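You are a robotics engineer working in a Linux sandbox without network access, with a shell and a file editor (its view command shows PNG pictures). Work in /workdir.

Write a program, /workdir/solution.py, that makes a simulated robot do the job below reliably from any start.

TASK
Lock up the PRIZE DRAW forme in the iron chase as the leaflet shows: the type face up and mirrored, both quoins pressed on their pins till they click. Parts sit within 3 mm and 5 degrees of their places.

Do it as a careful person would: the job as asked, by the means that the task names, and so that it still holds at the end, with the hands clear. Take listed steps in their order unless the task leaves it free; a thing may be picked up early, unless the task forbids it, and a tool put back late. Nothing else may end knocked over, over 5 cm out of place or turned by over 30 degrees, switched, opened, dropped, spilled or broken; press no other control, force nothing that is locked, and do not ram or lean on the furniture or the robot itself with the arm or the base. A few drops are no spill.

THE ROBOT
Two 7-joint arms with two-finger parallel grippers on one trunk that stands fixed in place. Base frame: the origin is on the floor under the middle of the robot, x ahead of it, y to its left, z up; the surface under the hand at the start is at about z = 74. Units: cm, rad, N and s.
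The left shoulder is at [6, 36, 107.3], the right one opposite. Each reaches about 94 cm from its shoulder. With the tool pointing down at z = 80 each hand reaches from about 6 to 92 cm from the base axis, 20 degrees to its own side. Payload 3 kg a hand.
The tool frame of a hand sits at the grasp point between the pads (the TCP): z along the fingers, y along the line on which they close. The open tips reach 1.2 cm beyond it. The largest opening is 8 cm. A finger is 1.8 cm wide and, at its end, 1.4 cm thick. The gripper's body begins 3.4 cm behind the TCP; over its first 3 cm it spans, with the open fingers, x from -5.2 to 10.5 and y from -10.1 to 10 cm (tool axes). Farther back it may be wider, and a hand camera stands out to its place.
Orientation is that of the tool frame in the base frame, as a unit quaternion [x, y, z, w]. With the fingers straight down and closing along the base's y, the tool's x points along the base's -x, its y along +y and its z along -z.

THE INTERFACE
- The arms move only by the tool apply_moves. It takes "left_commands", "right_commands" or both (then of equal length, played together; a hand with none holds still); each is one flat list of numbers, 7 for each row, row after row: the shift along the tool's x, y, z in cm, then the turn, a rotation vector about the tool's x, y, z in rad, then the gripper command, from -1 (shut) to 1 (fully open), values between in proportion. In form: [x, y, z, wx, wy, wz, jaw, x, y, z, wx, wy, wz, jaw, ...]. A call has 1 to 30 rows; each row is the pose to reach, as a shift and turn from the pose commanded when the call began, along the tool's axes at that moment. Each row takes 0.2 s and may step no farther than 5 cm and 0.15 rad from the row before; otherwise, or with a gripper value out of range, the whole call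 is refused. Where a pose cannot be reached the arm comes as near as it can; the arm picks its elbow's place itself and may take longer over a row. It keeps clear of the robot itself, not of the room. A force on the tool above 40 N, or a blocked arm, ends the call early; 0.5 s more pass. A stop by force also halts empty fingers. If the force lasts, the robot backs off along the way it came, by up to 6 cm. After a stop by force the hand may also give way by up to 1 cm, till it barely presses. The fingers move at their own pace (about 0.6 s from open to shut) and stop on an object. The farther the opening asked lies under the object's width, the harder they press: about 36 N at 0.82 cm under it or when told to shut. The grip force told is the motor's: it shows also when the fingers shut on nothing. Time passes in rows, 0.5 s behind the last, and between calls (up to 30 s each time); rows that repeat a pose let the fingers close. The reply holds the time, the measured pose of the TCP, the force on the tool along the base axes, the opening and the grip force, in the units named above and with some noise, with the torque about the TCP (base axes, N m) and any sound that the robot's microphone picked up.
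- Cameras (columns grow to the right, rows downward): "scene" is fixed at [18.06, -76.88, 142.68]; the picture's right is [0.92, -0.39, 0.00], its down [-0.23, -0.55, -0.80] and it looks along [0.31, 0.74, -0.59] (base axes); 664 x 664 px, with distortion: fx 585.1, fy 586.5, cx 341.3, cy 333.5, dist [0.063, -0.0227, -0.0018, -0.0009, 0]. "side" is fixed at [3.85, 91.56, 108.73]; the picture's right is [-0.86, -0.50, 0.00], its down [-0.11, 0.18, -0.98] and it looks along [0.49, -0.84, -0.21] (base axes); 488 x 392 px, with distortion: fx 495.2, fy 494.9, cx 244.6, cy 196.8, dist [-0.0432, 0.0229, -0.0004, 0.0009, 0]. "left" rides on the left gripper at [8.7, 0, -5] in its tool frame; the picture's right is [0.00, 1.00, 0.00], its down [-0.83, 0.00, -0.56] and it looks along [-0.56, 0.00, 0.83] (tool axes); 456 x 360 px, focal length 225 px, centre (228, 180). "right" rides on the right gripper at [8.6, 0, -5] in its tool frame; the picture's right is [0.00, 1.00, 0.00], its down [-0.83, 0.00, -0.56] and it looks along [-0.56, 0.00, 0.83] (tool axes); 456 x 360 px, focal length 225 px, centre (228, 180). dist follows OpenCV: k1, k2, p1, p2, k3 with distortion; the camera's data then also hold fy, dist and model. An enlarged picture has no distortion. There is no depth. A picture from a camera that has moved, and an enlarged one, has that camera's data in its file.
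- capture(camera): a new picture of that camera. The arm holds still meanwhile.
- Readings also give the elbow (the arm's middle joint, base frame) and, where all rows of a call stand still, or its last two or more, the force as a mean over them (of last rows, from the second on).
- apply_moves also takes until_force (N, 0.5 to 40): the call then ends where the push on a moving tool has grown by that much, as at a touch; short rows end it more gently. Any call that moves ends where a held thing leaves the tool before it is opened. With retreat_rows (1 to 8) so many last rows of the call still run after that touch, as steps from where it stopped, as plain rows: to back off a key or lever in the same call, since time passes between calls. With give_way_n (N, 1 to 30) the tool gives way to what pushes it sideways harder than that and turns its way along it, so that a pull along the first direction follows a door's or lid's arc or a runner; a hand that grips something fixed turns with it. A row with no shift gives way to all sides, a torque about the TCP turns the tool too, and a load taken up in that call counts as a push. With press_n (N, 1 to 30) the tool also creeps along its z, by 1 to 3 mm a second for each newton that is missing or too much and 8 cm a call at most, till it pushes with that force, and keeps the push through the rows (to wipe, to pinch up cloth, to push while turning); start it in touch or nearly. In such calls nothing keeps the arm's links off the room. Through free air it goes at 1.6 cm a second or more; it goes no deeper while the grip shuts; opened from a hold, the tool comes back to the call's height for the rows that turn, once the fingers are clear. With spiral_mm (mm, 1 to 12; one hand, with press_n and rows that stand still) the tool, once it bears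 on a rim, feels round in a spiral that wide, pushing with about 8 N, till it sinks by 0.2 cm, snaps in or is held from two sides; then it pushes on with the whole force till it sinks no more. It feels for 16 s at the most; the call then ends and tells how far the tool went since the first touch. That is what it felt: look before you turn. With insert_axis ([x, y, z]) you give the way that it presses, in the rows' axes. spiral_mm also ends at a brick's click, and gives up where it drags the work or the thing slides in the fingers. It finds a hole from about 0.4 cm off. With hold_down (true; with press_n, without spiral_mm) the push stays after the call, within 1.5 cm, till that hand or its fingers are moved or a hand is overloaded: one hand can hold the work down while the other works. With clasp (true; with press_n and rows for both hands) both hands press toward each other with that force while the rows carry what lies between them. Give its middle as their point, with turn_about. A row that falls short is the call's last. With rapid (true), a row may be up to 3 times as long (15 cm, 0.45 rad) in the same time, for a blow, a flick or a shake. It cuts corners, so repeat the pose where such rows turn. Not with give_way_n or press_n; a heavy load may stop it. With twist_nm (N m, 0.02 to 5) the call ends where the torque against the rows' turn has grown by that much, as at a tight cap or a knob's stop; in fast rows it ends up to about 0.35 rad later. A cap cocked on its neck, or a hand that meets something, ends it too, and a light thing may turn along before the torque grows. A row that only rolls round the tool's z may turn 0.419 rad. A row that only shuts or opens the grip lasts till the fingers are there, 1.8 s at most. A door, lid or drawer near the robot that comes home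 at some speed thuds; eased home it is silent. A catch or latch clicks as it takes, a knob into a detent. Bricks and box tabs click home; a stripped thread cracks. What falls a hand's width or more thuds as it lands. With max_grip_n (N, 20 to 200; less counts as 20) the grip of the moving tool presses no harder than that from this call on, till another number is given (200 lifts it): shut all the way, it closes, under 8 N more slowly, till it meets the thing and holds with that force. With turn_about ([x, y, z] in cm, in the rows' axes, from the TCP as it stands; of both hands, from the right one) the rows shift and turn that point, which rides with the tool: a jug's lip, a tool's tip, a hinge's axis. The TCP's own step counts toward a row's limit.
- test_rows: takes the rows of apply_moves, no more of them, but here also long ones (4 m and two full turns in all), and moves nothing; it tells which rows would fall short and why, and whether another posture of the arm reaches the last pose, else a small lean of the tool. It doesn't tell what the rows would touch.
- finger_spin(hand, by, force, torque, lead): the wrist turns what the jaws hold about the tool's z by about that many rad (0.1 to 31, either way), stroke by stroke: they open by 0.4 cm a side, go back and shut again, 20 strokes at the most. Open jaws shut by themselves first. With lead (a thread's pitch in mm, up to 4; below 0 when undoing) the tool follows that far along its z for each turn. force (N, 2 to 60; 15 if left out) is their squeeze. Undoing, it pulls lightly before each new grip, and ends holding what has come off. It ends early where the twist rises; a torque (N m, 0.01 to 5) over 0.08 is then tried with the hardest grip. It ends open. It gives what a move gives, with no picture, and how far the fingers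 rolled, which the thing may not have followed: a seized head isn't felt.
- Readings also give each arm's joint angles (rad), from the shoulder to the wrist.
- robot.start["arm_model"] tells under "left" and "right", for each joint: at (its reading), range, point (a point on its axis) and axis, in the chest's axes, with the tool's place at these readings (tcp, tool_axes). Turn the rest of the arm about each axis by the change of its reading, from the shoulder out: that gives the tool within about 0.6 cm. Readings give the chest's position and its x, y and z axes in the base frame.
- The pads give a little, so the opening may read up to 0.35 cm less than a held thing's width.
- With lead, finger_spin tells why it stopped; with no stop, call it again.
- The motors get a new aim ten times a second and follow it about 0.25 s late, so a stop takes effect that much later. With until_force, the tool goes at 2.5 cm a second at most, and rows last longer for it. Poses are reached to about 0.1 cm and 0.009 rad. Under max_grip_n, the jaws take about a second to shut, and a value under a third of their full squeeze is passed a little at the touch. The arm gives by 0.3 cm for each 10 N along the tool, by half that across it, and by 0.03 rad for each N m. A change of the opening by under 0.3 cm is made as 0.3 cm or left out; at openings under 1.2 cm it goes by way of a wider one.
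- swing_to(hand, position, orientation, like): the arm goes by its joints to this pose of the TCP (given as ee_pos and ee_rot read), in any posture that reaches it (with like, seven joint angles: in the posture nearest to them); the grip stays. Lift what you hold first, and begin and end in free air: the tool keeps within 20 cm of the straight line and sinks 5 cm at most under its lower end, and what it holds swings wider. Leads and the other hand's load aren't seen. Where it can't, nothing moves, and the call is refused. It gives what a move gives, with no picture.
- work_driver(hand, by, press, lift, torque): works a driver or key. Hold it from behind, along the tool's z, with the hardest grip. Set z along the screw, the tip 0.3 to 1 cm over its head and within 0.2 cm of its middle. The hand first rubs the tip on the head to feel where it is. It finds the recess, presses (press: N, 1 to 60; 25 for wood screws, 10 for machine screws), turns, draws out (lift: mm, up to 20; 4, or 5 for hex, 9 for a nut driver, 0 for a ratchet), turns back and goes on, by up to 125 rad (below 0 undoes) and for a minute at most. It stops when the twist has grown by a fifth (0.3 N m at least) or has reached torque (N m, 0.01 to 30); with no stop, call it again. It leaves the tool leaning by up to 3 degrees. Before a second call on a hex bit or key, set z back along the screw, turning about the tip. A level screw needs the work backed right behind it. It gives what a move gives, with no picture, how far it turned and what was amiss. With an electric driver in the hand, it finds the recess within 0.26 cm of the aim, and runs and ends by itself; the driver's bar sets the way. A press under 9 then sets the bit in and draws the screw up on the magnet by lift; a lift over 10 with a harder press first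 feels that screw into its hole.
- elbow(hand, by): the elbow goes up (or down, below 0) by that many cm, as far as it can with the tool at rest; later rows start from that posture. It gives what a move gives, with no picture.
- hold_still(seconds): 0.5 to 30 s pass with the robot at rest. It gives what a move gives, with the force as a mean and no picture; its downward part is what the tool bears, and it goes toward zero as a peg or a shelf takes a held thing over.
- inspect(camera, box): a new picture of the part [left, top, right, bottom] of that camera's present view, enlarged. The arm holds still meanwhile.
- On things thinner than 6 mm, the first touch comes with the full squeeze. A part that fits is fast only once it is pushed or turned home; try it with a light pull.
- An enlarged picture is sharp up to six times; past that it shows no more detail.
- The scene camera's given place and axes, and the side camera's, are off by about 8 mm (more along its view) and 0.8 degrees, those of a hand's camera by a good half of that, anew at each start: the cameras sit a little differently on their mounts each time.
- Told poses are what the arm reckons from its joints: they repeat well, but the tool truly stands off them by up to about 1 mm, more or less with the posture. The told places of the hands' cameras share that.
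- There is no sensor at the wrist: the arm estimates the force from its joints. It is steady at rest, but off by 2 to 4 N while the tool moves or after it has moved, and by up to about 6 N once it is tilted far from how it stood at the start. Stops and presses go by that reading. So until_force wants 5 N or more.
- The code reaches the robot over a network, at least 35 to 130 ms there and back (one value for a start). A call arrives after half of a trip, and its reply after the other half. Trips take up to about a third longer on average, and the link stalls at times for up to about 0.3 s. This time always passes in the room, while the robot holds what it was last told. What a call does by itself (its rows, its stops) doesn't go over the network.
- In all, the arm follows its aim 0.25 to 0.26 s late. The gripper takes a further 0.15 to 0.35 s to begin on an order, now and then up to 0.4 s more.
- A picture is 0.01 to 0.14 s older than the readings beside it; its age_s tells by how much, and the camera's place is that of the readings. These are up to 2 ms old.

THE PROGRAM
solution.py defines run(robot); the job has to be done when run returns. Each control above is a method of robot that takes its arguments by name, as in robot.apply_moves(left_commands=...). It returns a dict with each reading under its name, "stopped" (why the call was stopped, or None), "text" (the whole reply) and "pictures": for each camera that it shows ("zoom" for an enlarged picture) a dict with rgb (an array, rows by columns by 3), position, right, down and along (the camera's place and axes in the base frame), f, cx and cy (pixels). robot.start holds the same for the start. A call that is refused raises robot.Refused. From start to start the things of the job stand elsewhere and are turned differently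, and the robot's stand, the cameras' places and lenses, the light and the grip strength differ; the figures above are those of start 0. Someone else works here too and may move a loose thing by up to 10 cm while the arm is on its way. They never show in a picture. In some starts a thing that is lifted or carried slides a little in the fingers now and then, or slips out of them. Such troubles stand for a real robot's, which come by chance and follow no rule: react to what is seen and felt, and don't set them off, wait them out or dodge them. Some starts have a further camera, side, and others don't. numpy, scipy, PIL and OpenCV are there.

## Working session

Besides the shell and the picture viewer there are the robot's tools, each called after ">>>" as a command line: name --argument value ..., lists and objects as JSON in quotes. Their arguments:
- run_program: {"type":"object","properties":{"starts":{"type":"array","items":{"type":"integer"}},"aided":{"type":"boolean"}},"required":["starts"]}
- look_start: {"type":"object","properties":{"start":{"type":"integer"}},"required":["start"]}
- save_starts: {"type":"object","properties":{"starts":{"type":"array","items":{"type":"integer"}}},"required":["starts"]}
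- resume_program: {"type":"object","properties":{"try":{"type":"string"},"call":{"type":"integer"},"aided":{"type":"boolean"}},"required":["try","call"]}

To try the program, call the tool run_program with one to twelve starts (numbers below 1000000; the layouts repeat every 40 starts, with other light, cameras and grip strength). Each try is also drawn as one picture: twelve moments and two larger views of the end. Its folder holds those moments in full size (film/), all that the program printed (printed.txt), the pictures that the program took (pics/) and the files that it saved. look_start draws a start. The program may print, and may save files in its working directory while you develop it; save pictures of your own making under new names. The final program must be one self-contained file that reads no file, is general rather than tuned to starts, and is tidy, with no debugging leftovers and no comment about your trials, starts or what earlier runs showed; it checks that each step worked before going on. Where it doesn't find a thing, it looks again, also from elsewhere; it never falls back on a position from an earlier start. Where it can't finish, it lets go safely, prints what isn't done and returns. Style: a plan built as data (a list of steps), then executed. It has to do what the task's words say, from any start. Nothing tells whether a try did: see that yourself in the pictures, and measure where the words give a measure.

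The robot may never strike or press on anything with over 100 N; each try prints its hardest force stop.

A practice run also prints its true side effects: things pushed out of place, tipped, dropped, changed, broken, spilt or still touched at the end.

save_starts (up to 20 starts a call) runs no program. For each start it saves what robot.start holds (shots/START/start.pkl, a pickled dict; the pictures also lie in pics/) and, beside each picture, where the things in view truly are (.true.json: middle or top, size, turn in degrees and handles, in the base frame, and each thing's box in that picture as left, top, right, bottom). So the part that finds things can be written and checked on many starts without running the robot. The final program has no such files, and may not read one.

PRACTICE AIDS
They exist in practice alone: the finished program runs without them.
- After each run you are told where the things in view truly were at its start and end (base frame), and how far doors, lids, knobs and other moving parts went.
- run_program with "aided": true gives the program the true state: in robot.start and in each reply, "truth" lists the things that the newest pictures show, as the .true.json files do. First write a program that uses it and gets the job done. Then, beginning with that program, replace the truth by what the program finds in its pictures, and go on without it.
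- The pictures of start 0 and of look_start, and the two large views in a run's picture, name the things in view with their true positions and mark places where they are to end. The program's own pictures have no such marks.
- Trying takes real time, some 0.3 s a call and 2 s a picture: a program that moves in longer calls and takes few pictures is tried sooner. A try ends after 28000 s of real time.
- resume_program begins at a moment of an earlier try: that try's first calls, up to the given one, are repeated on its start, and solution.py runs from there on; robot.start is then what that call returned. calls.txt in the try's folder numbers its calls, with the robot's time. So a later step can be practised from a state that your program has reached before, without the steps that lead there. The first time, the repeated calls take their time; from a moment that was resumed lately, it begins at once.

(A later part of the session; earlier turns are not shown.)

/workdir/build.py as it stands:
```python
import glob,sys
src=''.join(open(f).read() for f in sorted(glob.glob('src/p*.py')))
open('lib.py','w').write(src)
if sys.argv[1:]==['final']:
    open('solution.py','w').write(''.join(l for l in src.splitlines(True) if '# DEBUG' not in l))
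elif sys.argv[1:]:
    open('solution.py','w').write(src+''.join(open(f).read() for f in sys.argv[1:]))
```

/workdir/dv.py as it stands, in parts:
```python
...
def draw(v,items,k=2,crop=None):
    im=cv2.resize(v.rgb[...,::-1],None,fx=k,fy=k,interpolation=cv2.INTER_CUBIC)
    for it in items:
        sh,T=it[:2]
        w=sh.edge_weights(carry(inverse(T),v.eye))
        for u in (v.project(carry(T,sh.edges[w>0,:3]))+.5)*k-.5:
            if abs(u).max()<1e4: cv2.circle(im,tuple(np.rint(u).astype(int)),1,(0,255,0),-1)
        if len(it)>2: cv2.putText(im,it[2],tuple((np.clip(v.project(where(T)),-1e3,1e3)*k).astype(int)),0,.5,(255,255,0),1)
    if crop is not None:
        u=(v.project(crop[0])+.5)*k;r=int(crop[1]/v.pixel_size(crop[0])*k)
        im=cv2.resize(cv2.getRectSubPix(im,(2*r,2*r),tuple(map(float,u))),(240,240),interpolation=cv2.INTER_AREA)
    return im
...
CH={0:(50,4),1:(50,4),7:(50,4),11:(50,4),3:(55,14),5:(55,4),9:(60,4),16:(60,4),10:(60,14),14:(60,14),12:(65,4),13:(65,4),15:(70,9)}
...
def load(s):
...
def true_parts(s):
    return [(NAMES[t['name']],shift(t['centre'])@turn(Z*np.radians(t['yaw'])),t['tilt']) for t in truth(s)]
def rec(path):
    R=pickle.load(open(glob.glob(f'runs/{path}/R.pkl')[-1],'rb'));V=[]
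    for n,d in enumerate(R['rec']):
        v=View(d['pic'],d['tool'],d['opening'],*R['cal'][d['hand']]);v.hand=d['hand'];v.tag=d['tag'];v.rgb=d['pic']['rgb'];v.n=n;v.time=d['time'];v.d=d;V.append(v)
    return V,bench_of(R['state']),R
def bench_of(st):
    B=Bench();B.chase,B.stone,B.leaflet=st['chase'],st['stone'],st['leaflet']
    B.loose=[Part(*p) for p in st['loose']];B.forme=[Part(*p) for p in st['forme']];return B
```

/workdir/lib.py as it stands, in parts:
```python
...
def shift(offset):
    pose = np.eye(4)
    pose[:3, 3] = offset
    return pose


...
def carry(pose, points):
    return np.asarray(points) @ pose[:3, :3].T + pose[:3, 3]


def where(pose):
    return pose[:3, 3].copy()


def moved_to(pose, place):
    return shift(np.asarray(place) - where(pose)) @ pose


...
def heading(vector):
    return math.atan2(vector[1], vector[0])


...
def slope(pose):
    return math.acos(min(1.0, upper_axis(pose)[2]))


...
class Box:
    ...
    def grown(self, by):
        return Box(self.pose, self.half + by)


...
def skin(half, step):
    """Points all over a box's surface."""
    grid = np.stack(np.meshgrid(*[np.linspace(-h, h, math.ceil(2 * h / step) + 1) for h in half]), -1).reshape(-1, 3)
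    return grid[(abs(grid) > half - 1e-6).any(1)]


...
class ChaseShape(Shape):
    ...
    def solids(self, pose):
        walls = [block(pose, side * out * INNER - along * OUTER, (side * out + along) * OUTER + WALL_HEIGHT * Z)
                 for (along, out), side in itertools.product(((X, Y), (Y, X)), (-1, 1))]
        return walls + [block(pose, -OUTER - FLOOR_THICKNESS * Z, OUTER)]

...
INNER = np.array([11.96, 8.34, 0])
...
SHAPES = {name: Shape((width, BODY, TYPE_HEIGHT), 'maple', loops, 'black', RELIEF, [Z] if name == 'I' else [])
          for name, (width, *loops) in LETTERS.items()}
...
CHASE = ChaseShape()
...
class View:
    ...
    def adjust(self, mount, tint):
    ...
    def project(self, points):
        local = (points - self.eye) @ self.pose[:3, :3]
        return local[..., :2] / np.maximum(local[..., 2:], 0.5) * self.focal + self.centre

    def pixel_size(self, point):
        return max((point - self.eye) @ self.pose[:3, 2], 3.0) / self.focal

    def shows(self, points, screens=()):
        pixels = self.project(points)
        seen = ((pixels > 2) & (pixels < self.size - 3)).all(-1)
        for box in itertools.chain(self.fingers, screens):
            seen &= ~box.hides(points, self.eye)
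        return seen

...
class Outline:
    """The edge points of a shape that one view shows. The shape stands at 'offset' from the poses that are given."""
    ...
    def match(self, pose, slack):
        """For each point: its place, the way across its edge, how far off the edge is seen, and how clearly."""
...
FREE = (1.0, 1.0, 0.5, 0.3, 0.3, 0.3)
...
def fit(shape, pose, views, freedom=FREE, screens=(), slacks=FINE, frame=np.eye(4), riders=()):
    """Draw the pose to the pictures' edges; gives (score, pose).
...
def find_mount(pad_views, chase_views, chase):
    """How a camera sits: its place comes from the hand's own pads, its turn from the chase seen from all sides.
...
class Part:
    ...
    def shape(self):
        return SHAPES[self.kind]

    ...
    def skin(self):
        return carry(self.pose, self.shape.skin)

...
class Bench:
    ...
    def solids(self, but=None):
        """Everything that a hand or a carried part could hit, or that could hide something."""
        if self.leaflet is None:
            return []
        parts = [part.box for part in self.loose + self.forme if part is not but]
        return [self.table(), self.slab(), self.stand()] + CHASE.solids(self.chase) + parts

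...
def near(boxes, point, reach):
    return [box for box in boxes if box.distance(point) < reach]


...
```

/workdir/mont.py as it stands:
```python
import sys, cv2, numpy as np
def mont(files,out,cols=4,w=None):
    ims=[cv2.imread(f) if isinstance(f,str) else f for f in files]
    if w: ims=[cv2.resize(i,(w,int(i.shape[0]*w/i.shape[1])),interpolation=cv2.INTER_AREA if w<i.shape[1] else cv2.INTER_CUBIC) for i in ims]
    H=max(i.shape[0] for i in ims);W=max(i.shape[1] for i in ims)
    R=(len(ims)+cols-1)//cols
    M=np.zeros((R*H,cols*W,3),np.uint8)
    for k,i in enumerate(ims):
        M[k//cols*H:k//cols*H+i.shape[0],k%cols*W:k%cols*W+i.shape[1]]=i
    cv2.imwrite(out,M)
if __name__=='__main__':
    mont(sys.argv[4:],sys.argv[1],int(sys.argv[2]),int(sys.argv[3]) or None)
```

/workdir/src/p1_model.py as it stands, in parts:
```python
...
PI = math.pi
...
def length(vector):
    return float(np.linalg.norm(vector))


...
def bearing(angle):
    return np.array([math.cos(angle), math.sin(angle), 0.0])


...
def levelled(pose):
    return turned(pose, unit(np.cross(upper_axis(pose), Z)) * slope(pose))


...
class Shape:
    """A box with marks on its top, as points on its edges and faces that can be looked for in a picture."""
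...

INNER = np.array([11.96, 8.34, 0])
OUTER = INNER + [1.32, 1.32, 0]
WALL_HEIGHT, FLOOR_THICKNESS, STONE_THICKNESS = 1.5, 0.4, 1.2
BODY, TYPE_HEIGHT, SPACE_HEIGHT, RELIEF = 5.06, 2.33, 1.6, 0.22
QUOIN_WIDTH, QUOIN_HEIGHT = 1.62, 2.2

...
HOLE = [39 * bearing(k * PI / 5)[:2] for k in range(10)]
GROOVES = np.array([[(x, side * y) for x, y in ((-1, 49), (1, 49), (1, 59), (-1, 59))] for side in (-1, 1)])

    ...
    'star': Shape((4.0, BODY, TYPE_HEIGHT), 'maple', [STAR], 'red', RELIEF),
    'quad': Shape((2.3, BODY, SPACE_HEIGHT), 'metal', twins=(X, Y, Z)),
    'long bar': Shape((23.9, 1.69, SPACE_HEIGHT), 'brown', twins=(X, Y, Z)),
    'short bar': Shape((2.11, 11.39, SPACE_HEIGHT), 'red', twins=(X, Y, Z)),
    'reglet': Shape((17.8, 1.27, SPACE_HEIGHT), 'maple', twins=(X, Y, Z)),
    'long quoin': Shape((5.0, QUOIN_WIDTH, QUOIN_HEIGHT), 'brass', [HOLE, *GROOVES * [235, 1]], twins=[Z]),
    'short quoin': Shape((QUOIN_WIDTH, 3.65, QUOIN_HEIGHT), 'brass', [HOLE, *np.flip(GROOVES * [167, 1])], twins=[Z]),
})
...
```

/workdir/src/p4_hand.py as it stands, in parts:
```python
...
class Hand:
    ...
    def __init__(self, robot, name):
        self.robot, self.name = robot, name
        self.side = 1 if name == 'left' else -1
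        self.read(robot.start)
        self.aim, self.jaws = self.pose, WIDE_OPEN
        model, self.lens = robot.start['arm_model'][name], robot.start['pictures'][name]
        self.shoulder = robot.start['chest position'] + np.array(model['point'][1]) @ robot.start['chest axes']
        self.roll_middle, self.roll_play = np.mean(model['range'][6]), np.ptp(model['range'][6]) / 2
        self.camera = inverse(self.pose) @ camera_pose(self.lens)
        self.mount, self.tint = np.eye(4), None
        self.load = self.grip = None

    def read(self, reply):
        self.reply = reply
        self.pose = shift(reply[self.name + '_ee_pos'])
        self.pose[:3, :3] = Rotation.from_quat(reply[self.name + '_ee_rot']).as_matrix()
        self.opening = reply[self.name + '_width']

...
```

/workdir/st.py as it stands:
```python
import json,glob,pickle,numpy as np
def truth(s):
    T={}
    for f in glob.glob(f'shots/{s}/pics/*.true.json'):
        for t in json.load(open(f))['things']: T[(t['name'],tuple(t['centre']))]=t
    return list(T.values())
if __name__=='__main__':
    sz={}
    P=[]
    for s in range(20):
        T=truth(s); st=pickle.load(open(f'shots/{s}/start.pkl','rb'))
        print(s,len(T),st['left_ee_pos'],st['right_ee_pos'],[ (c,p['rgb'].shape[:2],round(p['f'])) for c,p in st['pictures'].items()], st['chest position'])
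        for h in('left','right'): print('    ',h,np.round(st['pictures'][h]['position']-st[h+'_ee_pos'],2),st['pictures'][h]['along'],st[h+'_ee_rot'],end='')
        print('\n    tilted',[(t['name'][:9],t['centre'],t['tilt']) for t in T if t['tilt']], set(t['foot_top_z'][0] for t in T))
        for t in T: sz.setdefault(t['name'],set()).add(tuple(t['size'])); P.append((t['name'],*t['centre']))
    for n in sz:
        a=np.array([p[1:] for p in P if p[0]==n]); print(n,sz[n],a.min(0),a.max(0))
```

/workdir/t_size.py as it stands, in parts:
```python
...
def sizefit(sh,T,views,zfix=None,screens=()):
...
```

View /workdir/start0/pics/000_scene.png

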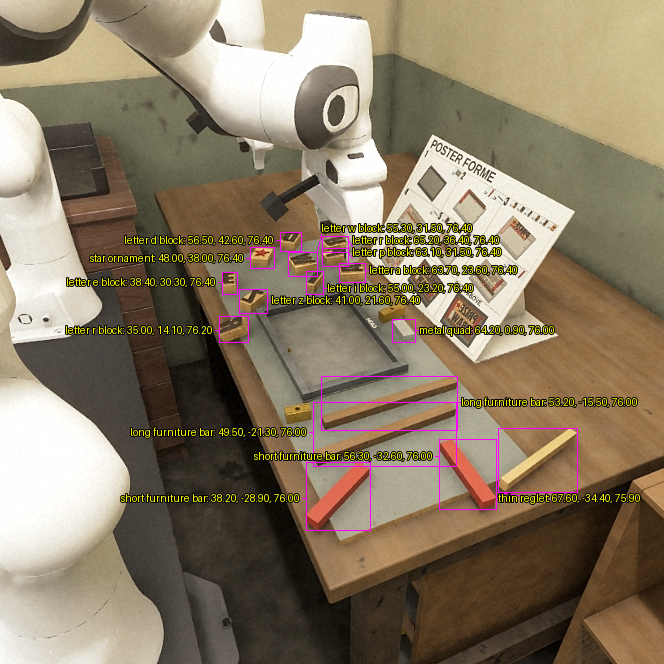

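```bash
cd /workdir && python -c "
from dv import *
st=pickle.load(open('shots/16/start.pkl','rb'))
for h in('left','right'):
    m=st['arm_model'][h]
    for k in m: print(h,k,np.round(m[k],3).tolist())
    print(st[h+'_joint angles'])
print(st.keys())
for s in range(20):
    st=pickle.load(open(f'shots/{s}/start.pkl','rb'));print(s,st['chest position'],np.round(st['chest axes'][0],3),np.round(st['left_joint angles'],1),np.round(st['right_joint angles'],1))
"
python - <<'E'
import sys
sys.path.insert(0,'/workdir')
import os;os.chdir('/workdir')
from dv import *
for s in range(20):
    print(s,CH.get(s),' '.join(f'{n}({P[0,3]:.0f},{P[1,3]:.0f}|{np.degrees(heading(P[:3,0])):.0f}{"|T%d"%t if t else ""})' for n,P,t in true_parts(s)))
E
```

```text
left at [0.084, -0.467, 0.087, 2.656, 0.048, 0.952, 0.134]
left range [[-2.862, 2.862], [-1.728, 1.728], [-2.862, 2.862], [0.105, 3.037], [-2.862, 2.862], [-0.576, 3.124], [-3.648, 2.077]]
left point [[6.0, 36.0, 0.0], [6.0, 36.0, 0.0], [-8.17, 37.2, 28.22], [-0.92, 35.86, 31.92], [34.75, 30.63, 16.34], [34.75, 30.63, 16.34], [43.47, 29.45, 5.63]]
left axis [[0.0, 0.0, -1.0], [0.084, 0.996, 0.0], [0.448, -0.038, -0.893], [0.162, 0.986, 0.039], [-0.807, 0.109, 0.58], [0.134, 0.991, 0.0], [0.0, -0.0, 1.0]]
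0 (50, 4) P(63,32|-90) R(35,14|-107|T23) I(55,23|-43) Z(41,22|-55) E(38,30|167) star(48,38|-33) D(56,43|-38) R(65,36|89) A(64,24|76) W(55,32|-90) quad(64,1|-3) long bar(53,-16|0) long bar(50,-21|-178) reglet(68,-34|-163|T7) short bar(56,-33|-2) short bar(38,-29|118)
1 (50, 4) P(65,19|-179) R(44,24|4) I(35,14|-72|T24) Z(51,44|-58|T21) E(41,41|180) star(56,30|-176) D(57,22|104) R(47,37|100) A(35,40|92|T21) W(68,32|-45|T17) quad(68,42|-87|T23) long bar(53,-16|0) long bar(53,-20|0) reglet(56,-25|0) short bar(62,-31|100) short bar(39,-34|176)
2 None P(63,34|68) R(37,42|-130) I(36,6|-3) Z(54,41|6) E(38,33|116) star(55,24|-90) D(46,35|38) R(68,42|0|T32) A(61,40|-101) W(55,32|-90) quad(63,24|-90) long bar(53,-16|0) long bar(53,-20|0) reglet(56,-25|0) short bar(59,-33|2) short bar(48,-35|43)
3 (55, 14) P(70,41|-109) R(41,42|5) I(48,41|44) Z(54,34|178) E(41,28|-35) star(60,32|94) D(70,28|131) R(62,50|128) A(50,48|58) W(60,42|-90) quad(68,34|-90) long bar(59,-8|-177) long bar(39,-2|-91|T90) reglet(61,-15|0) short bar(68,-25|105) short bar(53,-24|32)
4 None P(57,31|24) R(45,22|-109) I(46,31|61) Z(39,40|-59) E(40,29|12) star(66,32|-74) D(55,40|153) R(65,40|103) A(47,42|52) W(65,22|-180) quad(64,13|-133) long bar(52,-14|0) long bar(53,-20|0) reglet(56,-25|0) short bar(59,-30|-90) short bar(44,-34|86)
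5 (55, 4) P(68,32|-90) R(45,24|-90) I(69,20|64) Z(54,44|155|T23) E(62,38|60) star(60,24|-90) D(53,30|-104) R(73,40|-155|T20) A(40,17|27|T20) W(43,30|98) quad(51,22|144) long bar(51,-16|4) long bar(58,-20|0) reglet(68,-23|-2) short bar(61,-35|56|T17) short bar(47,-32|-64)
6 None P(58,38|152) R(72,30|15) I(73,1|2) Z(47,44|131|T23) E(48,36|-44) star(46,12|109) D(51,24|-172) R(68,39|-17) A(59,22|168) W(65,32|-90) quad(72,22|43) long bar(66,-15|-7) long bar(63,-20|0) reglet(59,-31|-42) short bar(76,-31|-79) short bar(46,-24|23)
7 (50, 4) P(63,32|-90) R(42,24|-23) I(54,33|99) Z(55,41|-44) E(38,40|-54) star(49,22|34) D(45,33|78) R(63,38|-90) A(48,44|55|T19) W(63,24|-74) quad(67,44|68|T37) long bar(53,-16|0) long bar(53,-20|0) reglet(56,-25|0) short bar(58,-33|-173) short bar(39,-28|-122)
8 None P(73,30|139) R(57,44|-1|T25) I(55,22|-49) Z(65,38|-90) E(46,30|72) star(66,22|83) D(47,21|-67) R(50,37|-10) A(62,32|147) W(54,28|-171) quad(74,18|126) long bar(59,-34|0) long bar(63,-20|0) reglet(66,-25|0) short bar(77,-32|-143|T16) short bar(54,-30|-90)
9 (60, 4) P(67,39|0) R(44,19|179|T31) I(58,21|71) Z(76,37|-136) E(50,34|-18) star(48,26|99) D(66,21|-178) R(76,16|-167) A(53,44|-161|T19) W(63,30|-43) quad(75,23|37) long bar(56,-15|-173) long bar(63,-20|0) reglet(66,-25|0) short bar(77,-32|92|T12) short bar(53,-33|156)
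10 (60, 14) P(73,42|-90) R(45,39|-59|T23) I(76,35|134) Z(63,54|-136|T20) E(44,22|-170|T35) star(68,34|5) D(57,44|3) R(71,51|-54) A(47,53|-120) W(65,42|-90) quad(75,28|-123) long bar(61,-4|-169) long bar(63,-10|0) reglet(44,1|-90|T90) short bar(75,-24|120) short bar(59,-21|-3)
11 (50, 4) P(68,30|68|T21) R(56,35|-137) I(63,46|160|T90) Z(55,42|-130) E(35,18|-140|T21) star(56,23|44) D(46,35|0) R(39,35|-47) A(48,44|-92|T31) W(47,22|80) quad(63,24|-90) long bar(37,-7|-93) long bar(56,-20|9) reglet(54,-14|179) short bar(58,-34|-2) short bar(40,-30|-77)
12 (65, 4) P(79,35|99) R(56,33|92) I(48,35|-177|T90) Z(67,39|-79) E(51,17|83) star(80,26|-165) D(62,32|-90) R(78,44|54|T23) A(59,39|93) W(70,32|-90) quad(51,24|119) long bar(68,-16|0) long bar(68,-20|0) reglet(71,-25|0) short bar(84,-33|-6|T90) short bar(55,-36|91)
13 (65, 4) P(63,21|87) R(77,29|88) I(63,39|-163) Z(68,44|154|T22) E(56,32|77) star(70,24|-90) D(64,28|-5) R(79,41|-67) A(50,37|91|T25) W(70,32|-90) quad(56,25|-29) long bar(68,-16|0) long bar(68,-20|0) reglet(72,-27|-164) short bar(77,-36|77|T23) short bar(56,-35|52|T16)
14 (60, 14) P(77,47|-120) R(43,28|-12|T90) I(54,36|-55) Z(72,33|-91) E(46,43|85) star(65,34|-90) D(58,42|-90) R(74,54|100|T23) A(50,48|-90) W(58,52|172) quad(43,18|0|T90) long bar(63,-6|0) long bar(63,-10|0) reglet(66,-15|0) short bar(72,-21|-91) short bar(52,-24|29)
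15 (70, 9) P(81,35|169) R(60,30|-90) I(57,21|8) Z(68,30|-34) E(62,34|104) star(75,30|-90) D(71,38|67) R(83,44|-90) A(60,44|-90) W(68,46|-23) quad(82,23|-178) long bar(73,-10|0) long bar(78,-32|0|T90) reglet(76,-20|0) short bar(68,-25|76) short bar(57,-20|163)
16 (60, 4) P(72,36|117) R(45,27|135|T20) I(45,17|106|T23) Z(63,40|24) E(75,46|80|T90) star(52,30|25) D(56,40|-145) R(75,12|-167) A(45,36|29|T21) W(62,32|-167) quad(67,24|99) long bar(62,-15|-169) long bar(70,-21|178) reglet(66,-25|0) short bar(70,-32|-135) short bar(54,-30|-90)
17 None P(76,40|-63) R(46,28|-145) I(58,34|-90) Z(48,40|70) E(56,50|-106) star(70,50|172) D(44,19|-81|T20) R(56,40|-123) A(47,54|-126|T18) W(67,41|159) quad(75,26|97) long bar(63,-6|0) long bar(58,-10|-175) reglet(66,-15|0) short bar(72,-23|122) short bar(59,-23|7)
18 None P(60,22|151) R(58,43|-1) I(51,30|8) Z(65,44|-54|T23) E(49,24|-40) star(44,9|87|T20) D(75,16|-52) R(72,38|90) A(50,38|-90) W(59,32|-146) quad(67,24|156) long bar(63,-16|0) long bar(77,-21|179) reglet(47,-8|99) short bar(74,1|158) short bar(50,-32|-41)
19 None P(70,19|-27) R(41,11|-162) I(43,46|-160) Z(57,51|-157) E(41,26|101) star(65,34|137) D(48,41|176) R(71,47|79) A(50,53|-146) W(66,54|-167|T19) quad(42,38|-81) long bar(58,-6|0) long bar(58,-10|0) reglet(66,-16|-173) short bar(64,-20|-90) short bar(48,-21|78)Traceback (most recent call last):
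  File "<string>", line 6, in <module>
    for k in m: print(h,k,np.round(m[k],3).tolist())
                          ~~~~~~~~^^^^^^^^
    return _wrapfunc(a, 'round', decimals=decimals, out=out)
    return _wrapit(obj, method, *args, **kwds)
    result = getattr(arr, method)(*args, **kwds)
numpy._core._exceptions._UFuncOutputCastingError: Cannot cast ufunc 'multiply' output from dtype('float64') to dtype('bool') with casting rule 'same_kind'
```

```bash
cd /workdir && python -c "
from dv import *
st=pickle.load(open('shots/16/start.pkl','rb'))
for h in('left','right'):
    m=st['arm_model'][h]
    for k in m: print(h,k,m[k])
    print(st[h+'_joint angles'])
print(st.keys())
for s in range(0,20,3):
    st=pickle.load(open(f'shots/{s}/start.pkl','rb'));print(s,st['chest position'],np.round(st['chest axes'][0],3),np.round(st['left_joint angles'],1),np.round(st['right_joint angles'],1))
"
ls runs; ls runs/010_start3 runs/010_start3/film; ls runs/008*
```

```text
left at [0.08447, -0.4667, 0.08744, 2.65587, 0.04782, 0.9519, 0.13422]
left range [[-2.86234, 2.86234], [-1.72788, 1.72788], [-2.86234, 2.86234], [0.10472, 3.03687], [-2.86234, 2.86234], [-0.57596, 3.12414], [-3.64774, 2.07694]]
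left point [[6.0, 36.0, 0.0], [6.0, 36.0, 0.0], [-8.17, 37.2, 28.22], [-0.92, 35.86, 31.92], [34.75, 30.63, 16.34], [34.75, 30.63, 16.34], [43.47, 29.45, 5.63]]
left axis [[0.0, 0.0, -1.0], [0.0843, 0.9964, 0.0], [0.4484, -0.0379, -0.893], [0.1618, 0.986, 0.0393], [-0.8069, 0.1092, 0.5805], [0.1345, 0.9909, 0.0004], [0.0004, -0.0005, 1.0]]
left slides [False, False, False, False, False, False, False]
left tcp [43.47, 29.46, -4.37]
left tool_axes [[-1.0, 0.0006, 0.0004], [0.0006, 1.0, 0.0005], [-0.0004, 0.0005, -1.0]]
[0.084, -0.466, 0.087, 2.656, 0.047, 0.951, 0.134]
right at [0.57229, -0.23859, 0.16249, 2.27364, 0.04259, 1.10235, 0.7114]
right range [[-2.86234, 2.86234], [-1.72788, 1.72788], [-2.86234, 2.86234], [0.10472, 3.03687], [-2.86234, 2.86234], [-0.57596, 3.12414], [-3.64774, 2.07694]]
right point [[6.0, -36.0, 0.0], [6.0, -36.0, 0.0], [-0.28, -40.04, 30.71], [5.65, -34.64, 32.63], [34.21, -9.57, 22.7], [34.21, -9.57, 22.7], [40.89, -3.82, 12.02]]
right axis [[0.0, 0.0, 1.0], [-0.5415, 0.8407, 0.0], [-0.1987, -0.128, 0.9717], [-0.6666, 0.7444, -0.0382], [0.6766, 0.5827, -0.4502], [-0.6527, 0.7576, -0.0003], [0.0013, 0.0008, -1.0]]
right slides [False, False, False, False, False, False, False]
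right tcp [40.91, -3.81, 2.02]
right tool_axes [[-1.0, 0.0002, -0.0013], [0.0002, 1.0, 0.0008], [0.0013, 0.0008, -1.0]]
[0.572, -0.239, 0.162, 2.274, 0.042, 1.103, 0.712]
dict_keys(['stopped', 'text', 'time', 'left_ee_pos', 'left_ee_rot', 'left_ft_force', 'left_wrist_torque', 'left_width', 'left_gripper_force', 'left_joint angles', 'left_elbow', 'right_ee_pos', 'right_ee_rot', 'right_ft_force', 'right_wrist_torque', 'right_width', 'right_gripper_force', 'right_joint angles', 'right_elbow', 'chest position', 'chest axes', 'pictures', 'arm_model'])
0 [-0.02, -0.02, 107.3] [1. 0. 0.] [ 0.1 -0.4  0.1  2.6  0.   0.9  0.1] [ 0.5 -0.   0.1  2.2  0.   0.9  0.6]
3 [0.0, 0.01, 107.29] [1. 0. 0.] [-0.5 -0.7  0.   2.7  0.   1.1 -0.5] [ 0.5  0.5  0.1  1.4 -0.   1.2  0.6]
6 [0.0, -0.0, 107.31] [1. 0. 0.] [-0.1 -0.5  0.   2.6  0.   1.1 -0.1] [ 0.6 -0.3  0.2  2.3  0.   1.1  0.7]
9 [-0.01, -0.0, 107.3] [1. 0. 0.] [-0.  -0.3  0.   2.6  0.   0.9 -0. ] [ 0.5 -0.1  0.1  2.2  0.   1.   0.6]
12 [0.03, 0.01, 107.31] [1. 0. 0.] [ 0.  -0.3  0.   2.4  0.   1.1  0. ] [ 0.3  0.1  0.1  2.  -0.   1.   0.4]
15 [0.0, 0.0, 107.3] [1. 0. 0.] [-0.1 -0.1  0.   2.4  0.   0.9 -0.1] [ 0.3  0.2  0.1  1.8 -0.   1.1  0.4]
18 [-0.0, 0.02, 107.28] [1. 0. 0.] [ 0.1 -0.2  0.1  2.5  0.   0.9  0.1] [ 0.2  0.2  0.1  2.  -0.   1.   0.3]
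002_start0
003_start0
004_start0
005_start0
006_start0
007_start0
008_start0
009_start1
009_start10
009_start11
009_start12
009_start13
009_start14
009_start15
009_start16
009_start3
009_start5
009_start7
009_start9
010_start10
010_start12
010_start14
010_start16
010_start3
011_start16
runs/010_start3:
R.pkl
calls.txt
film
film.png
pics
printed.txt
solution.py

runs/010_start3/film:
00_0s.png
01_19s.png
02_38s.png
03_57s.png
04_77s.png
05_121s.png
06_137s.png
07_163s.png
08_195s.png
09_228s.png
10_272s.png
11_307s.png
D.pkl
calls.txt
film
film.png
pics
printed.txt
solution.py
```

```bash
cd /workdir && python - <<'E'
import re
s=open('src/p4_hand.py').read()
s=s.replace("self.roll_middle, self.roll_play = np.mean(model['range'][6]), np.ptp(model['range'][6]) / 2","self.roll_middle, self.roll_play = self.side * np.mean(model['range'][6]), np.ptp(model['range'][6]) / 2")
open('src/p4_hand.py','w').write(s)
E
python build.py; cat mont.py; cat > t_q.py <<'E'
from dv import *
from t_size import sizefit
ims=[]
for s in(3,10,14):
    V,B,R=rec(f'010_start{s}')
    print(s,B.chase[2,3],B.stone[2,3])
    for i,p in enumerate(B.loose):
        vs=[v for v in V if v.tag==f'near {i}']
        if not vs: continue
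        sc,T=fit(p.shape,p.pose,vs,FREE)
        print(s,p.kind,len(vs),round(sc,2),'slope %.3f'%slope(T),'bottom %.2f'%carry(T,p.shape.skin)[:,2].min(),sizefit(p.shape,T,vs))
        if 'quoin' in p.kind: ims+=[cv2.resize(draw(v,[(p.shape,T)],2,(where(T),3.2)),(330,330)) for v in vs]
mont(ims,'v/q.png',5,330)
E
sed -i 's/(240,240),interpolation=cv2.INTER_AREA/(330,330),interpolation=cv2.INTER_AREA/' dv.py; python t_q.py
```

```text
import sys, cv2, numpy as np
def mont(files,out,cols=4,w=None):
    ims=[cv2.imread(f) if isinstance(f,str) else f for f in files]
    if w: ims=[cv2.resize(i,(w,int(i.shape[0]*w/i.shape[1])),interpolation=cv2.INTER_AREA if w<i.shape[1] else cv2.INTER_CUBIC) for i in ims]
    H=max(i.shape[0] for i in ims);W=max(i.shape[1] for i in ims)
    R=(len(ims)+cols-1)//cols
    M=np.zeros((R*H,cols*W,3),np.uint8)
    for k,i in enumerate(ims):
        M[k//cols*H:k//cols*H+i.shape[0],k%cols*W:k%cols*W+i.shape[1]]=i
    cv2.imwrite(out,M)
if __name__=='__main__':
    mont(sys.argv[4:],sys.argv[1],int(sys.argv[2]),int(sys.argv[3]) or None)
3 75.59489559114978 75.12014110391257
3 short bar 2 0.66 slope 0.031 bottom 75.19 [ 2.051 11.23   1.519  0.   ]
3 short bar 3 0.76 slope 0.038 bottom 75.17 [ 2.059 11.256  1.525  0.   ]
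3 quad 3 0.76 slope 0.036 bottom 75.13 [2.244 4.986 1.564 0.   ]
3 reglet 2 0.77 slope 0.015 bottom 75.23 [17.607  1.24   1.509  0.   ]
3 star 3 0.72 slope 0.018 bottom 75.10 [3.957 4.995 2.236 0.262]
3 A 3 0.72 slope 0.023 bottom 75.18 [3.64  5.009 2.286 0.303]
3 R 3 0.7 slope 0.002 bottom 75.24 [3.257 4.996 2.287 0.316]
3 long bar 3 0.54 slope 0.070 bottom 73.95 [23.61   1.54   1.645  0.   ]
3 Z 3 0.68 slope 0.026 bottom 75.13 [2.862 5.009 2.278 0.311]
3 P 3 0.64 slope 0.021 bottom 75.15 [3.05  4.986 2.301 0.272]
3 D 3 0.68 slope 0.006 bottom 75.16 [3.48  5.012 2.263 0.302]
3 R 3 0.79 slope 0.022 bottom 75.15 [3.278 5.013 2.259 0.269]
3 W 3 0.69 slope 0.004 bottom 75.19 [4.937 4.997 2.268 0.289]
3 I 3 0.63 slope 0.036 bottom 75.16 [1.778 5.053 2.263 0.316]
3 long bar 3 0.69 slope 0.001 bottom 75.24 [23.803  1.654  1.526  0.   ]
3 E 2 0.77 slope 0.025 bottom 75.17 [2.671 5.    2.296 0.309]
3 short quoin 3 0.68 slope 0.029 bottom 75.11 [1.75  3.875 2.072 0.   ]
3 long quoin 2 0.57 slope 0.129 bottom 73.87 [5.237 1.653 2.136 0.   ]
10 75.56165260068022 75.17588599840175
10 short bar 1 1.0 slope 0.013 bottom 74.94 [ 2.108 11.393  1.578  0.   ]
10 short bar 3 0.78 slope 0.003 bottom 75.19 [ 2.065 11.266  1.499  0.   ]
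10 A 3 0.68 slope 0.006 bottom 75.21 [3.654 5.009 2.331 0.317]
10 quad 3 0.63 slope 0.055 bottom 75.18 [2.242 4.952 1.549 0.   ]
10 star 3 0.69 slope 0.014 bottom 75.14 [3.947 4.996 2.268 0.275]
10 P 3 0.67 slope 0.018 bottom 75.20 [3.073 4.964 2.304 0.294]
10 R 3 0.73 slope 0.011 bottom 75.20 [3.271 5.006 2.284 0.301]
10 D 3 0.63 slope 0.025 bottom 75.20 [3.434 4.975 2.256 0.288]
10 Z 3 0.76 slope 0.356 bottom 73.91 [2.869 5.016 2.329 0.254]
10 I 3 0.72 slope 0.014 bottom 75.21 [1.787 5.031 2.235 0.259]
10 R 3 0.69 slope 0.394 bottom 74.06 [3.244 5.027 2.327 0.319]
10 reglet 3 0.25 slope 0.137 bottom 73.67 [17.688  1.563  1.317  0.   ]
10 E 3 0.75 slope 0.595 bottom 74.01 [2.674 4.996 2.273 0.315]
10 long bar 2 0.69 slope 0.018 bottom 75.23 [23.5   1.65  1.51  0.  ]
10 long bar 3 0.58 slope 0.012 bottom 75.12 [23.654  1.675  1.493  0.   ]
10 W 3 0.69 slope 0.022 bottom 75.17 [4.937 5.017 2.289 0.308]
10 long quoin 3 0.55 slope 0.008 bottom 75.17 [5.29  1.771 2.045 0.   ]
10 short quoin 2 0.75 slope 0.161 bottom 74.96 [1.678 3.837 2.176 0.   ]
14 75.59693435486122 75.21037496823512
14 short bar 3 0.76 slope 0.028 bottom 75.15 [ 2.071 11.243  1.525  0.   ]
14 short bar 3 0.83 slope 0.037 bottom 75.14 [ 2.067 11.297  1.504  0.   ]
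14 reglet 2 0.64 slope 0.014 bottom 75.28 [17.575  1.254  1.515  0.   ]
14 P 3 0.62 slope 0.025 bottom 75.25 [3.026 5.019 2.261 0.275]
14 star 3 0.62 slope 0.026 bottom 75.16 [3.915 4.975 2.216 0.226]
14 W 3 0.68 slope 0.008 bottom 75.19 [4.992 4.989 2.27  0.282]
14 Z 3 0.55 slope 0.024 bottom 75.33 [2.809 4.993 2.278 0.301]
14 A 3 0.66 slope 0.012 bottom 75.26 [3.657 5.004 2.255 0.322]
14 long bar 2 0.83 slope 0.010 bottom 75.16 [23.667  1.654  1.535  0.   ]
14 long bar 3 0.71 slope 0.004 bottom 75.19 [23.663  1.671  1.492  0.   ]
14 E 3 0.64 slope 0.020 bottom 75.19 [2.698 5.044 2.213 0.275]
14 D 3 0.6 slope 0.001 bottom 75.29 [3.462 4.962 2.22  0.258]
14 R 3 0.71 slope 0.407 bottom 74.08 [3.252 5.062 2.284 0.274]
14 long quoin 3 0.6 slope 0.089 bottom 75.14 [5.22  1.706 2.181 0.   ]
14 R 3 0.56 slope 0.016 bottom 74.06 [3.199 5.018 2.329 0.28 ]
14 short quoin 2 0.63 slope 0.611 bottom 73.94 [1.725 3.899 2.041 0.   ]
14 quad 3 0.1 slope 0.055 bottom 76.91 [2.237 4.937 1.734 0.   ]
```

```bash
cd /workdir && cat > t_ba.py <<'E'
"linear bundle adjustment: mount corrections, per-view shifts, part poses, sizes"
from dv import *
import scipy.sparse as sp, scipy.sparse.linalg as spl
idx={};prior=[]
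def var(key,sig):
    if key not in idx: idx[key]=len(prior)+np.arange(len(sig));prior.extend(sig)
    return idx[key]
blocks=[]
RUNS=sys.argv[1:] or ['010_start3','010_start10','010_start14']
for s in RUNS:
    V,B,R=rec(s)
    things=[('chase',CHASE,moved_to(B.chase,[*B.chase[:2,3],75.6]),[])]
    for p in B.loose:
        if p.score>.45 and slope(p.pose)<.02 and abs(p.skin[:,2].min()-75.2)<.2: things.append((p.kind,p.shape,shift(Z*(75.2-p.skin[:,2].min()))@p.pose,[b.grown(-.05) for b in near(B.solids(p),where(p.pose),15)]))
    for n,(kind,sh,T,scr) in enumerate(things):
        for v in V:
            if not v.shows(where(T)[None])[0] or v.pixel_size(where(T))>.11: continue
            sc,P=fit(sh,T,[v],(.3,.3,.3,.01,.01,.01),scr)
            if sc<.5: continue
            o=Outline(sh,P,v,scr);Q,A,off,cl=o.match(P,.06);E=o.edges
            Q0=carry(T,E[:,:3]);b=((Q-Q0)*A).sum(1)+off
            a=A@T[:3,:3];mk=E[:,12]!=0
            if sh is CHASE: S=np.c_[-a[:,:2]*E[:,9:11]/2*mk[:,None],a[:,2]*(E[:,2]>1),(a[:,:2]*E[:,9:11]).sum(1)*~mk]
            else:
                nn=E[:,6:9]+E[:,9:12]*~mk[:,None]
                S=np.c_[a[:,:2]*nn[:,:2]/2,a[:,2]*(nn[:,2]>0),-a[:,2]*(nn[:,2]>0)*~mk*(sh.relief>0)]
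            Rc=v.pose[:3,:3]
            J=np.c_[A[:,:2],np.cross(Q0-where(T),A)[:,2],S,-A@Rc,-np.cross(Q0-v.eye,A)@Rc,-A]
            cols=np.r_[var((s,n),[1,1,1]),var(('size',kind),[.1]*4),var(('mount',s,v.hand),[.5]*3+[.01]*3),var((s,'v',v.n),[.04]*3)]
            blocks.append((J,cols,b,cl*o.weights/(o.pixel**2*.16+.015**2)))
N=len(prior)
J=sp.vstack([sp.csr_matrix((j.ravel(),(np.repeat(np.arange(len(j)),len(c)),np.tile(c,len(j)))),shape=(len(j),N)) for j,c,_,_ in blocks]).tocsr()
b=np.concatenate([k[2] for k in blocks]);w=np.concatenate([k[3] for k in blocks]);x=np.zeros(N)
for sc in(1,.2,.1,.05,.04):
    W=J.T@sp.diags(w/(1+((b-J@x)/sc)**2)**2);H=(W@J).toarray()+np.diag(np.power(prior,-2.));x=np.linalg.solve(H,W@b)
sd=np.sqrt(np.diag(np.linalg.inv(H)))
print('res',np.median(abs(b-J@x)))
for k,i in idx.items():
    if k[0]=='size': print(k,x[i]+(np.r_[2*SHAPES[k[1]].half,SHAPES[k[1]].relief] if k[1] in SHAPES else np.r_[2*INNER[:2],1.5,0]),sd[i])
    if k[0]=='mount': print(k,x[i][:3],x[i][3:]*1e3,sd[i][:3])
print('view shifts',np.std([x[i] for k,i in idx.items() if k[1]=='v'],0))
E
python t_ba.py
```

```text
res 0.014185972690276077
('size', 'chase') [24.066 16.793  1.5    0.076] [0.009 0.008 0.005 0.008]
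('mount', '010_start3', 'left') [-0.026 -0.047 -0.172] [-2.024  1.405  0.06 ] [0.012 0.012 0.01 ]
('mount', '010_start3', 'right') [-0.005 -0.097 -0.137] [-4.149  0.555 -0.993] [0.018 0.015 0.014]
('size', 'short bar') [ 2.092 11.404  1.551  0.   ] [0.004 0.009 0.008 0.1  ]
('size', 'quad') [2.279 5.044 1.557 0.   ] [0.006 0.007 0.008 0.1  ]
('size', 'reglet') [17.81   1.269  1.559  0.   ] [0.016 0.006 0.009 0.1  ]
('size', 'star') [4.006 5.067 2.285 0.288] [0.005 0.006 0.009 0.008]
('size', 'A') [3.696 5.084 2.302 0.308] [0.006 0.006 0.009 0.006]
('size', 'R') [3.302 5.075 2.299 0.319] [0.008 0.009 0.01  0.008]
('size', 'Z') [2.902 5.084 2.318 0.323] [0.006 0.008 0.008 0.007]
('size', 'P') [3.088 5.076 2.306 0.31 ] [0.008 0.007 0.007 0.007]
('size', 'D') [3.517 5.055 2.315 0.295] [0.006 0.007 0.007 0.007]
('size', 'W') [5.005 5.069 2.307 0.315] [0.006 0.006 0.007 0.006]
('size', 'I') [1.802 5.074 2.313 0.287] [0.006 0.009 0.008 0.009]
('size', 'long bar') [23.867  1.681  1.548  0.   ] [0.014 0.004 0.008 0.1  ]
('mount', '010_start10', 'left') [-0.003 -0.107 -0.156] [-4.417  0.016 -0.771] [0.013 0.013 0.01 ]
('mount', '010_start10', 'right') [-0.052 -0.085 -0.15 ] [-4.319  2.444 -2.982] [0.018 0.015 0.015]
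('mount', '010_start14', 'left') [ 0.106 -0.143 -0.154] [-4.498 -3.859  2.059] [0.015 0.015 0.011]
('mount', '010_start14', 'right') [-0.059 -0.071 -0.118] [-2.785  3.127 -1.781] [0.016 0.015 0.013]
('size', 'E') [2.705 5.088 2.304 0.329] [0.011 0.012 0.013 0.011]
view shifts [0.024 0.026 0.025]
```

View /workdir/v/q.png

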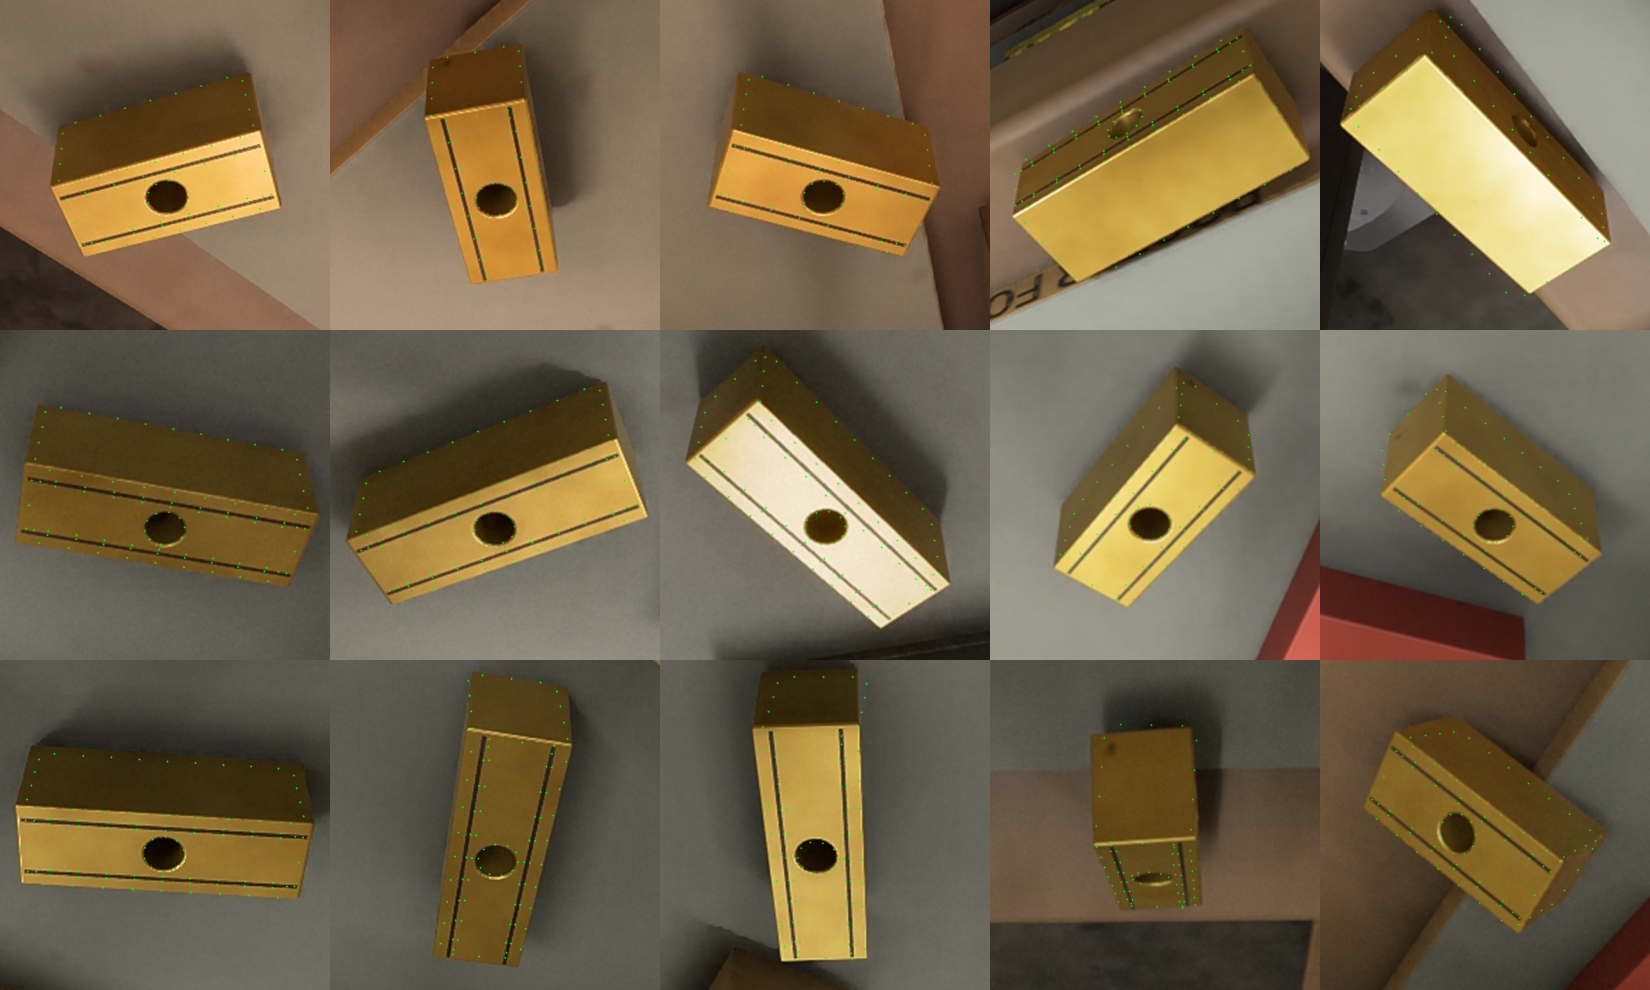

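```bash
cd /workdir && python - <<'E'
s=open('src/p1_model.py').read()
for a,b in [("INNER = np.array([11.96, 8.34, 0])","INNER = np.array([12.03, 8.4, 0])"),
("OUTER = INNER + [1.32, 1.32, 0]","OUTER = INNER + [1.33, 1.33, 0]"),
("5.06, 2.33, 1.6, 0.22","5.08, 2.32, 1.57, 0.31"),
("QUOIN_WIDTH, QUOIN_HEIGHT = 1.62, 2.2","QUOIN_WIDTH, QUOIN_HEIGHT = 1.78, 2.1"),
("Shape((23.9, 1.69, SPACE_HEIGHT)","Shape((23.88, 1.69, SPACE_HEIGHT)"),
("Shape((2.11, 11.39,","Shape((2.11, 11.42,"),
("Shape((5.0, QUOIN_WIDTH","Shape((5.35, QUOIN_WIDTH"),("QUOIN_WIDTH, 3.65,","QUOIN_WIDTH, 3.95,"),
("[235, 1]","[250, 1]"),("[167, 1]","[183, 1]"),("(-1, 49), (1, 49), (1, 59), (-1, 59)","(-1, 56), (1, 56), (1, 64), (-1, 64)"),
("4.875","4.96"),("4.71,","4.79,")]:
    assert a in s,a
    s=s.replace(a,b)
open('src/p1_model.py','w').write(s)
s=open('dv.py').read()
s=s.replace("def rec(path):","def rec(path,recal=False):").replace("    return V,bench_of(R['state']),R","""    B=bench_of(R['state'])
    if recal:
        for h in('left','right'):
            pr=[(b,a) for a,b in zip(V,V[1:]) if a.hand==b.hand==h and a.tag=='stock' and length(a.eye-b.eye)<.3 and b.focal>300]
            for v in sum(pr,()): v.adjust(np.eye(4),None)
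            m,B.chase,ok=find_mount(*map(list,zip(*pr)),B.chase);print(path,h,len(pr),ok,where(B.chase))
            for v in V:
                if v.hand==h: v.adjust(m,R['cal'][h][1])
    return V,B,R""")
open('dv.py','w').write(s)
s=open('t_ba.py').read()
s=s.replace("rec(s)","rec(s,True)").replace("""        if p.score>.45 and""","""        if 'quoin' in p.kind and slope(p.pose)<.2: p.pose=levelled(p.pose);p.score=1
        if p.score>.45 and""")
open('t_ba.py','w').write(s)
E
python build.py; python t_ba.py
```

```text
010_start3 left 5 True [55.053 13.983 75.565]
010_start3 right 4 True [55.054 13.968 75.495]
010_start10 left 5 True [59.991 13.978 75.499]
010_start10 right 4 True [60.042 13.924 75.515]
010_start14 left 5 True [60.06  14.072 75.596]
010_start14 right 4 True [60.034 14.034 75.549]
res 0.013905764309892557
('size', 'chase') [24.062 16.792  1.497  0.   ] [0.009 0.008 0.005 0.008]
('mount', '010_start3', 'left') [-0.033  0.043 -0.039] [ 1.45   1.739 -0.244] [0.012 0.012 0.01 ]
('mount', '010_start3', 'right') [ 0.093 -0.078 -0.084] [-4.255 -3.285  0.477] [0.018 0.015 0.014]
('size', 'short bar') [ 2.093 11.407  1.539  0.   ] [0.004 0.008 0.007 0.1  ]
('size', 'quad') [2.28  5.045 1.55  0.   ] [0.006 0.007 0.007 0.1  ]
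('size', 'reglet') [17.814  1.268  1.548  0.   ] [0.016 0.006 0.008 0.1  ]
('size', 'star') [4.007 5.067 2.306 0.311] [0.005 0.006 0.007 0.006]
('size', 'A') [3.712 5.083 2.302 0.327] [0.006 0.006 0.008 0.006]
('size', 'R') [3.3   5.082 2.291 0.334] [0.008 0.009 0.009 0.008]
('size', 'Z') [2.905 5.086 2.317 0.328] [0.006 0.007 0.007 0.006]
('size', 'P') [3.109 5.077 2.304 0.33 ] [0.008 0.007 0.007 0.007]
('size', 'D') [3.519 5.076 2.311 0.326] [0.006 0.007 0.006 0.006]
('size', 'W') [5.01  5.076 2.305 0.327] [0.006 0.006 0.006 0.005]
('size', 'I') [1.807 5.076 2.306 0.321] [0.006 0.008 0.007 0.007]
('size', 'long bar') [23.875  1.68   1.534  0.   ] [0.014 0.004 0.007 0.1  ]
('mount', '010_start10', 'left') [ 0.063 -0.083 -0.095] [-4.141 -2.317 -0.982] [0.012 0.012 0.01 ]
('mount', '010_start10', 'right') [-0.048  0.002 -0.022] [-1.668  2.031 -2.771] [0.017 0.015 0.014]
('size', 'long quoin') [5.388 1.797 2.057 0.   ] [0.009 0.005 0.009 0.1  ]
('size', 'short quoin') [1.787 3.974 2.046 0.   ] [0.008 0.01  0.009 0.1  ]
('mount', '010_start14', 'left') [ 0.098 -0.045 -0.035] [-1.115 -3.937  3.115] [0.014 0.014 0.011]
('mount', '010_start14', 'right') [-0.075 -0.005 -0.002] [-0.5    4.05  -3.882] [0.016 0.014 0.013]
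('size', 'E') [2.703 5.09  2.301 0.336] [0.011 0.012 0.012 0.01 ]
view shifts [0.025 0.027 0.025]
```

```bash
cd /workdir && python - <<'E'
s=open('src/p1_model.py').read()
for a,b in [("5.08, 2.32, 1.57, 0.31","5.08, 2.32, 1.57, 0.33"),("1.78, 2.1","1.8, 2.07"),("5.35, QUOIN","5.39, QUOIN"),("3.95,","3.98,"),("4.96","4.98"),("4.79,","4.81,"),("Shape((2.3, BODY","Shape((2.29, BODY")]:
    assert a in s,a
    s=s.replace(a,b)
open('src/p1_model.py','w').write(s)
E
python build.py; cat > t_pin.py <<'E'
from dv import *
ims=[]
for s in(10,14):
    V,B,R=rec(f'010_start{s}',True)
    for P in([0,-7.45,0],[11.08,.95,0]):
      k=0
      for v in V[1:20]:
        if not v.shows(carry(B.chase,[P]))[0] or k>=6: continue
        sc,C=fit(CHASE,B.chase,[v],(.3,.3,.3,.01,.01,.01))
        if sc<.5: continue
        k+=1
        c=carry(C,np.array(P)+.3*Z);u=v.project(c);r=1.1/v.pixel_size(c);K=130/r
        M=np.array([[K,0,130-K*u[0]],[0,K,130-K*u[1]]]);im=cv2.warpAffine(v.rgb[...,::-1],M,(260,260),flags=cv2.INTER_CUBIC)
        for rad,z in((.3,0),(.16,.8)):
            for q in v.project(carry(C,[np.array(P)+rad*bearing(a)+z*Z for a in np.arange(8)*PI/4])): cv2.circle(im,tuple(np.rint(K*(q-u)+130).astype(int)),1,(0,255,0),-1)
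        ims.append(im)
mont(ims,'v/q.png',6)
E
python t_pin.py
```

```text
010_start10 left 5 True [59.991 13.978 75.508]
010_start10 right 4 True [60.042 13.928 75.538]
010_start14 left 5 True [60.06  14.072 75.619]
010_start14 right 4 True [60.036 14.034 75.571]
```

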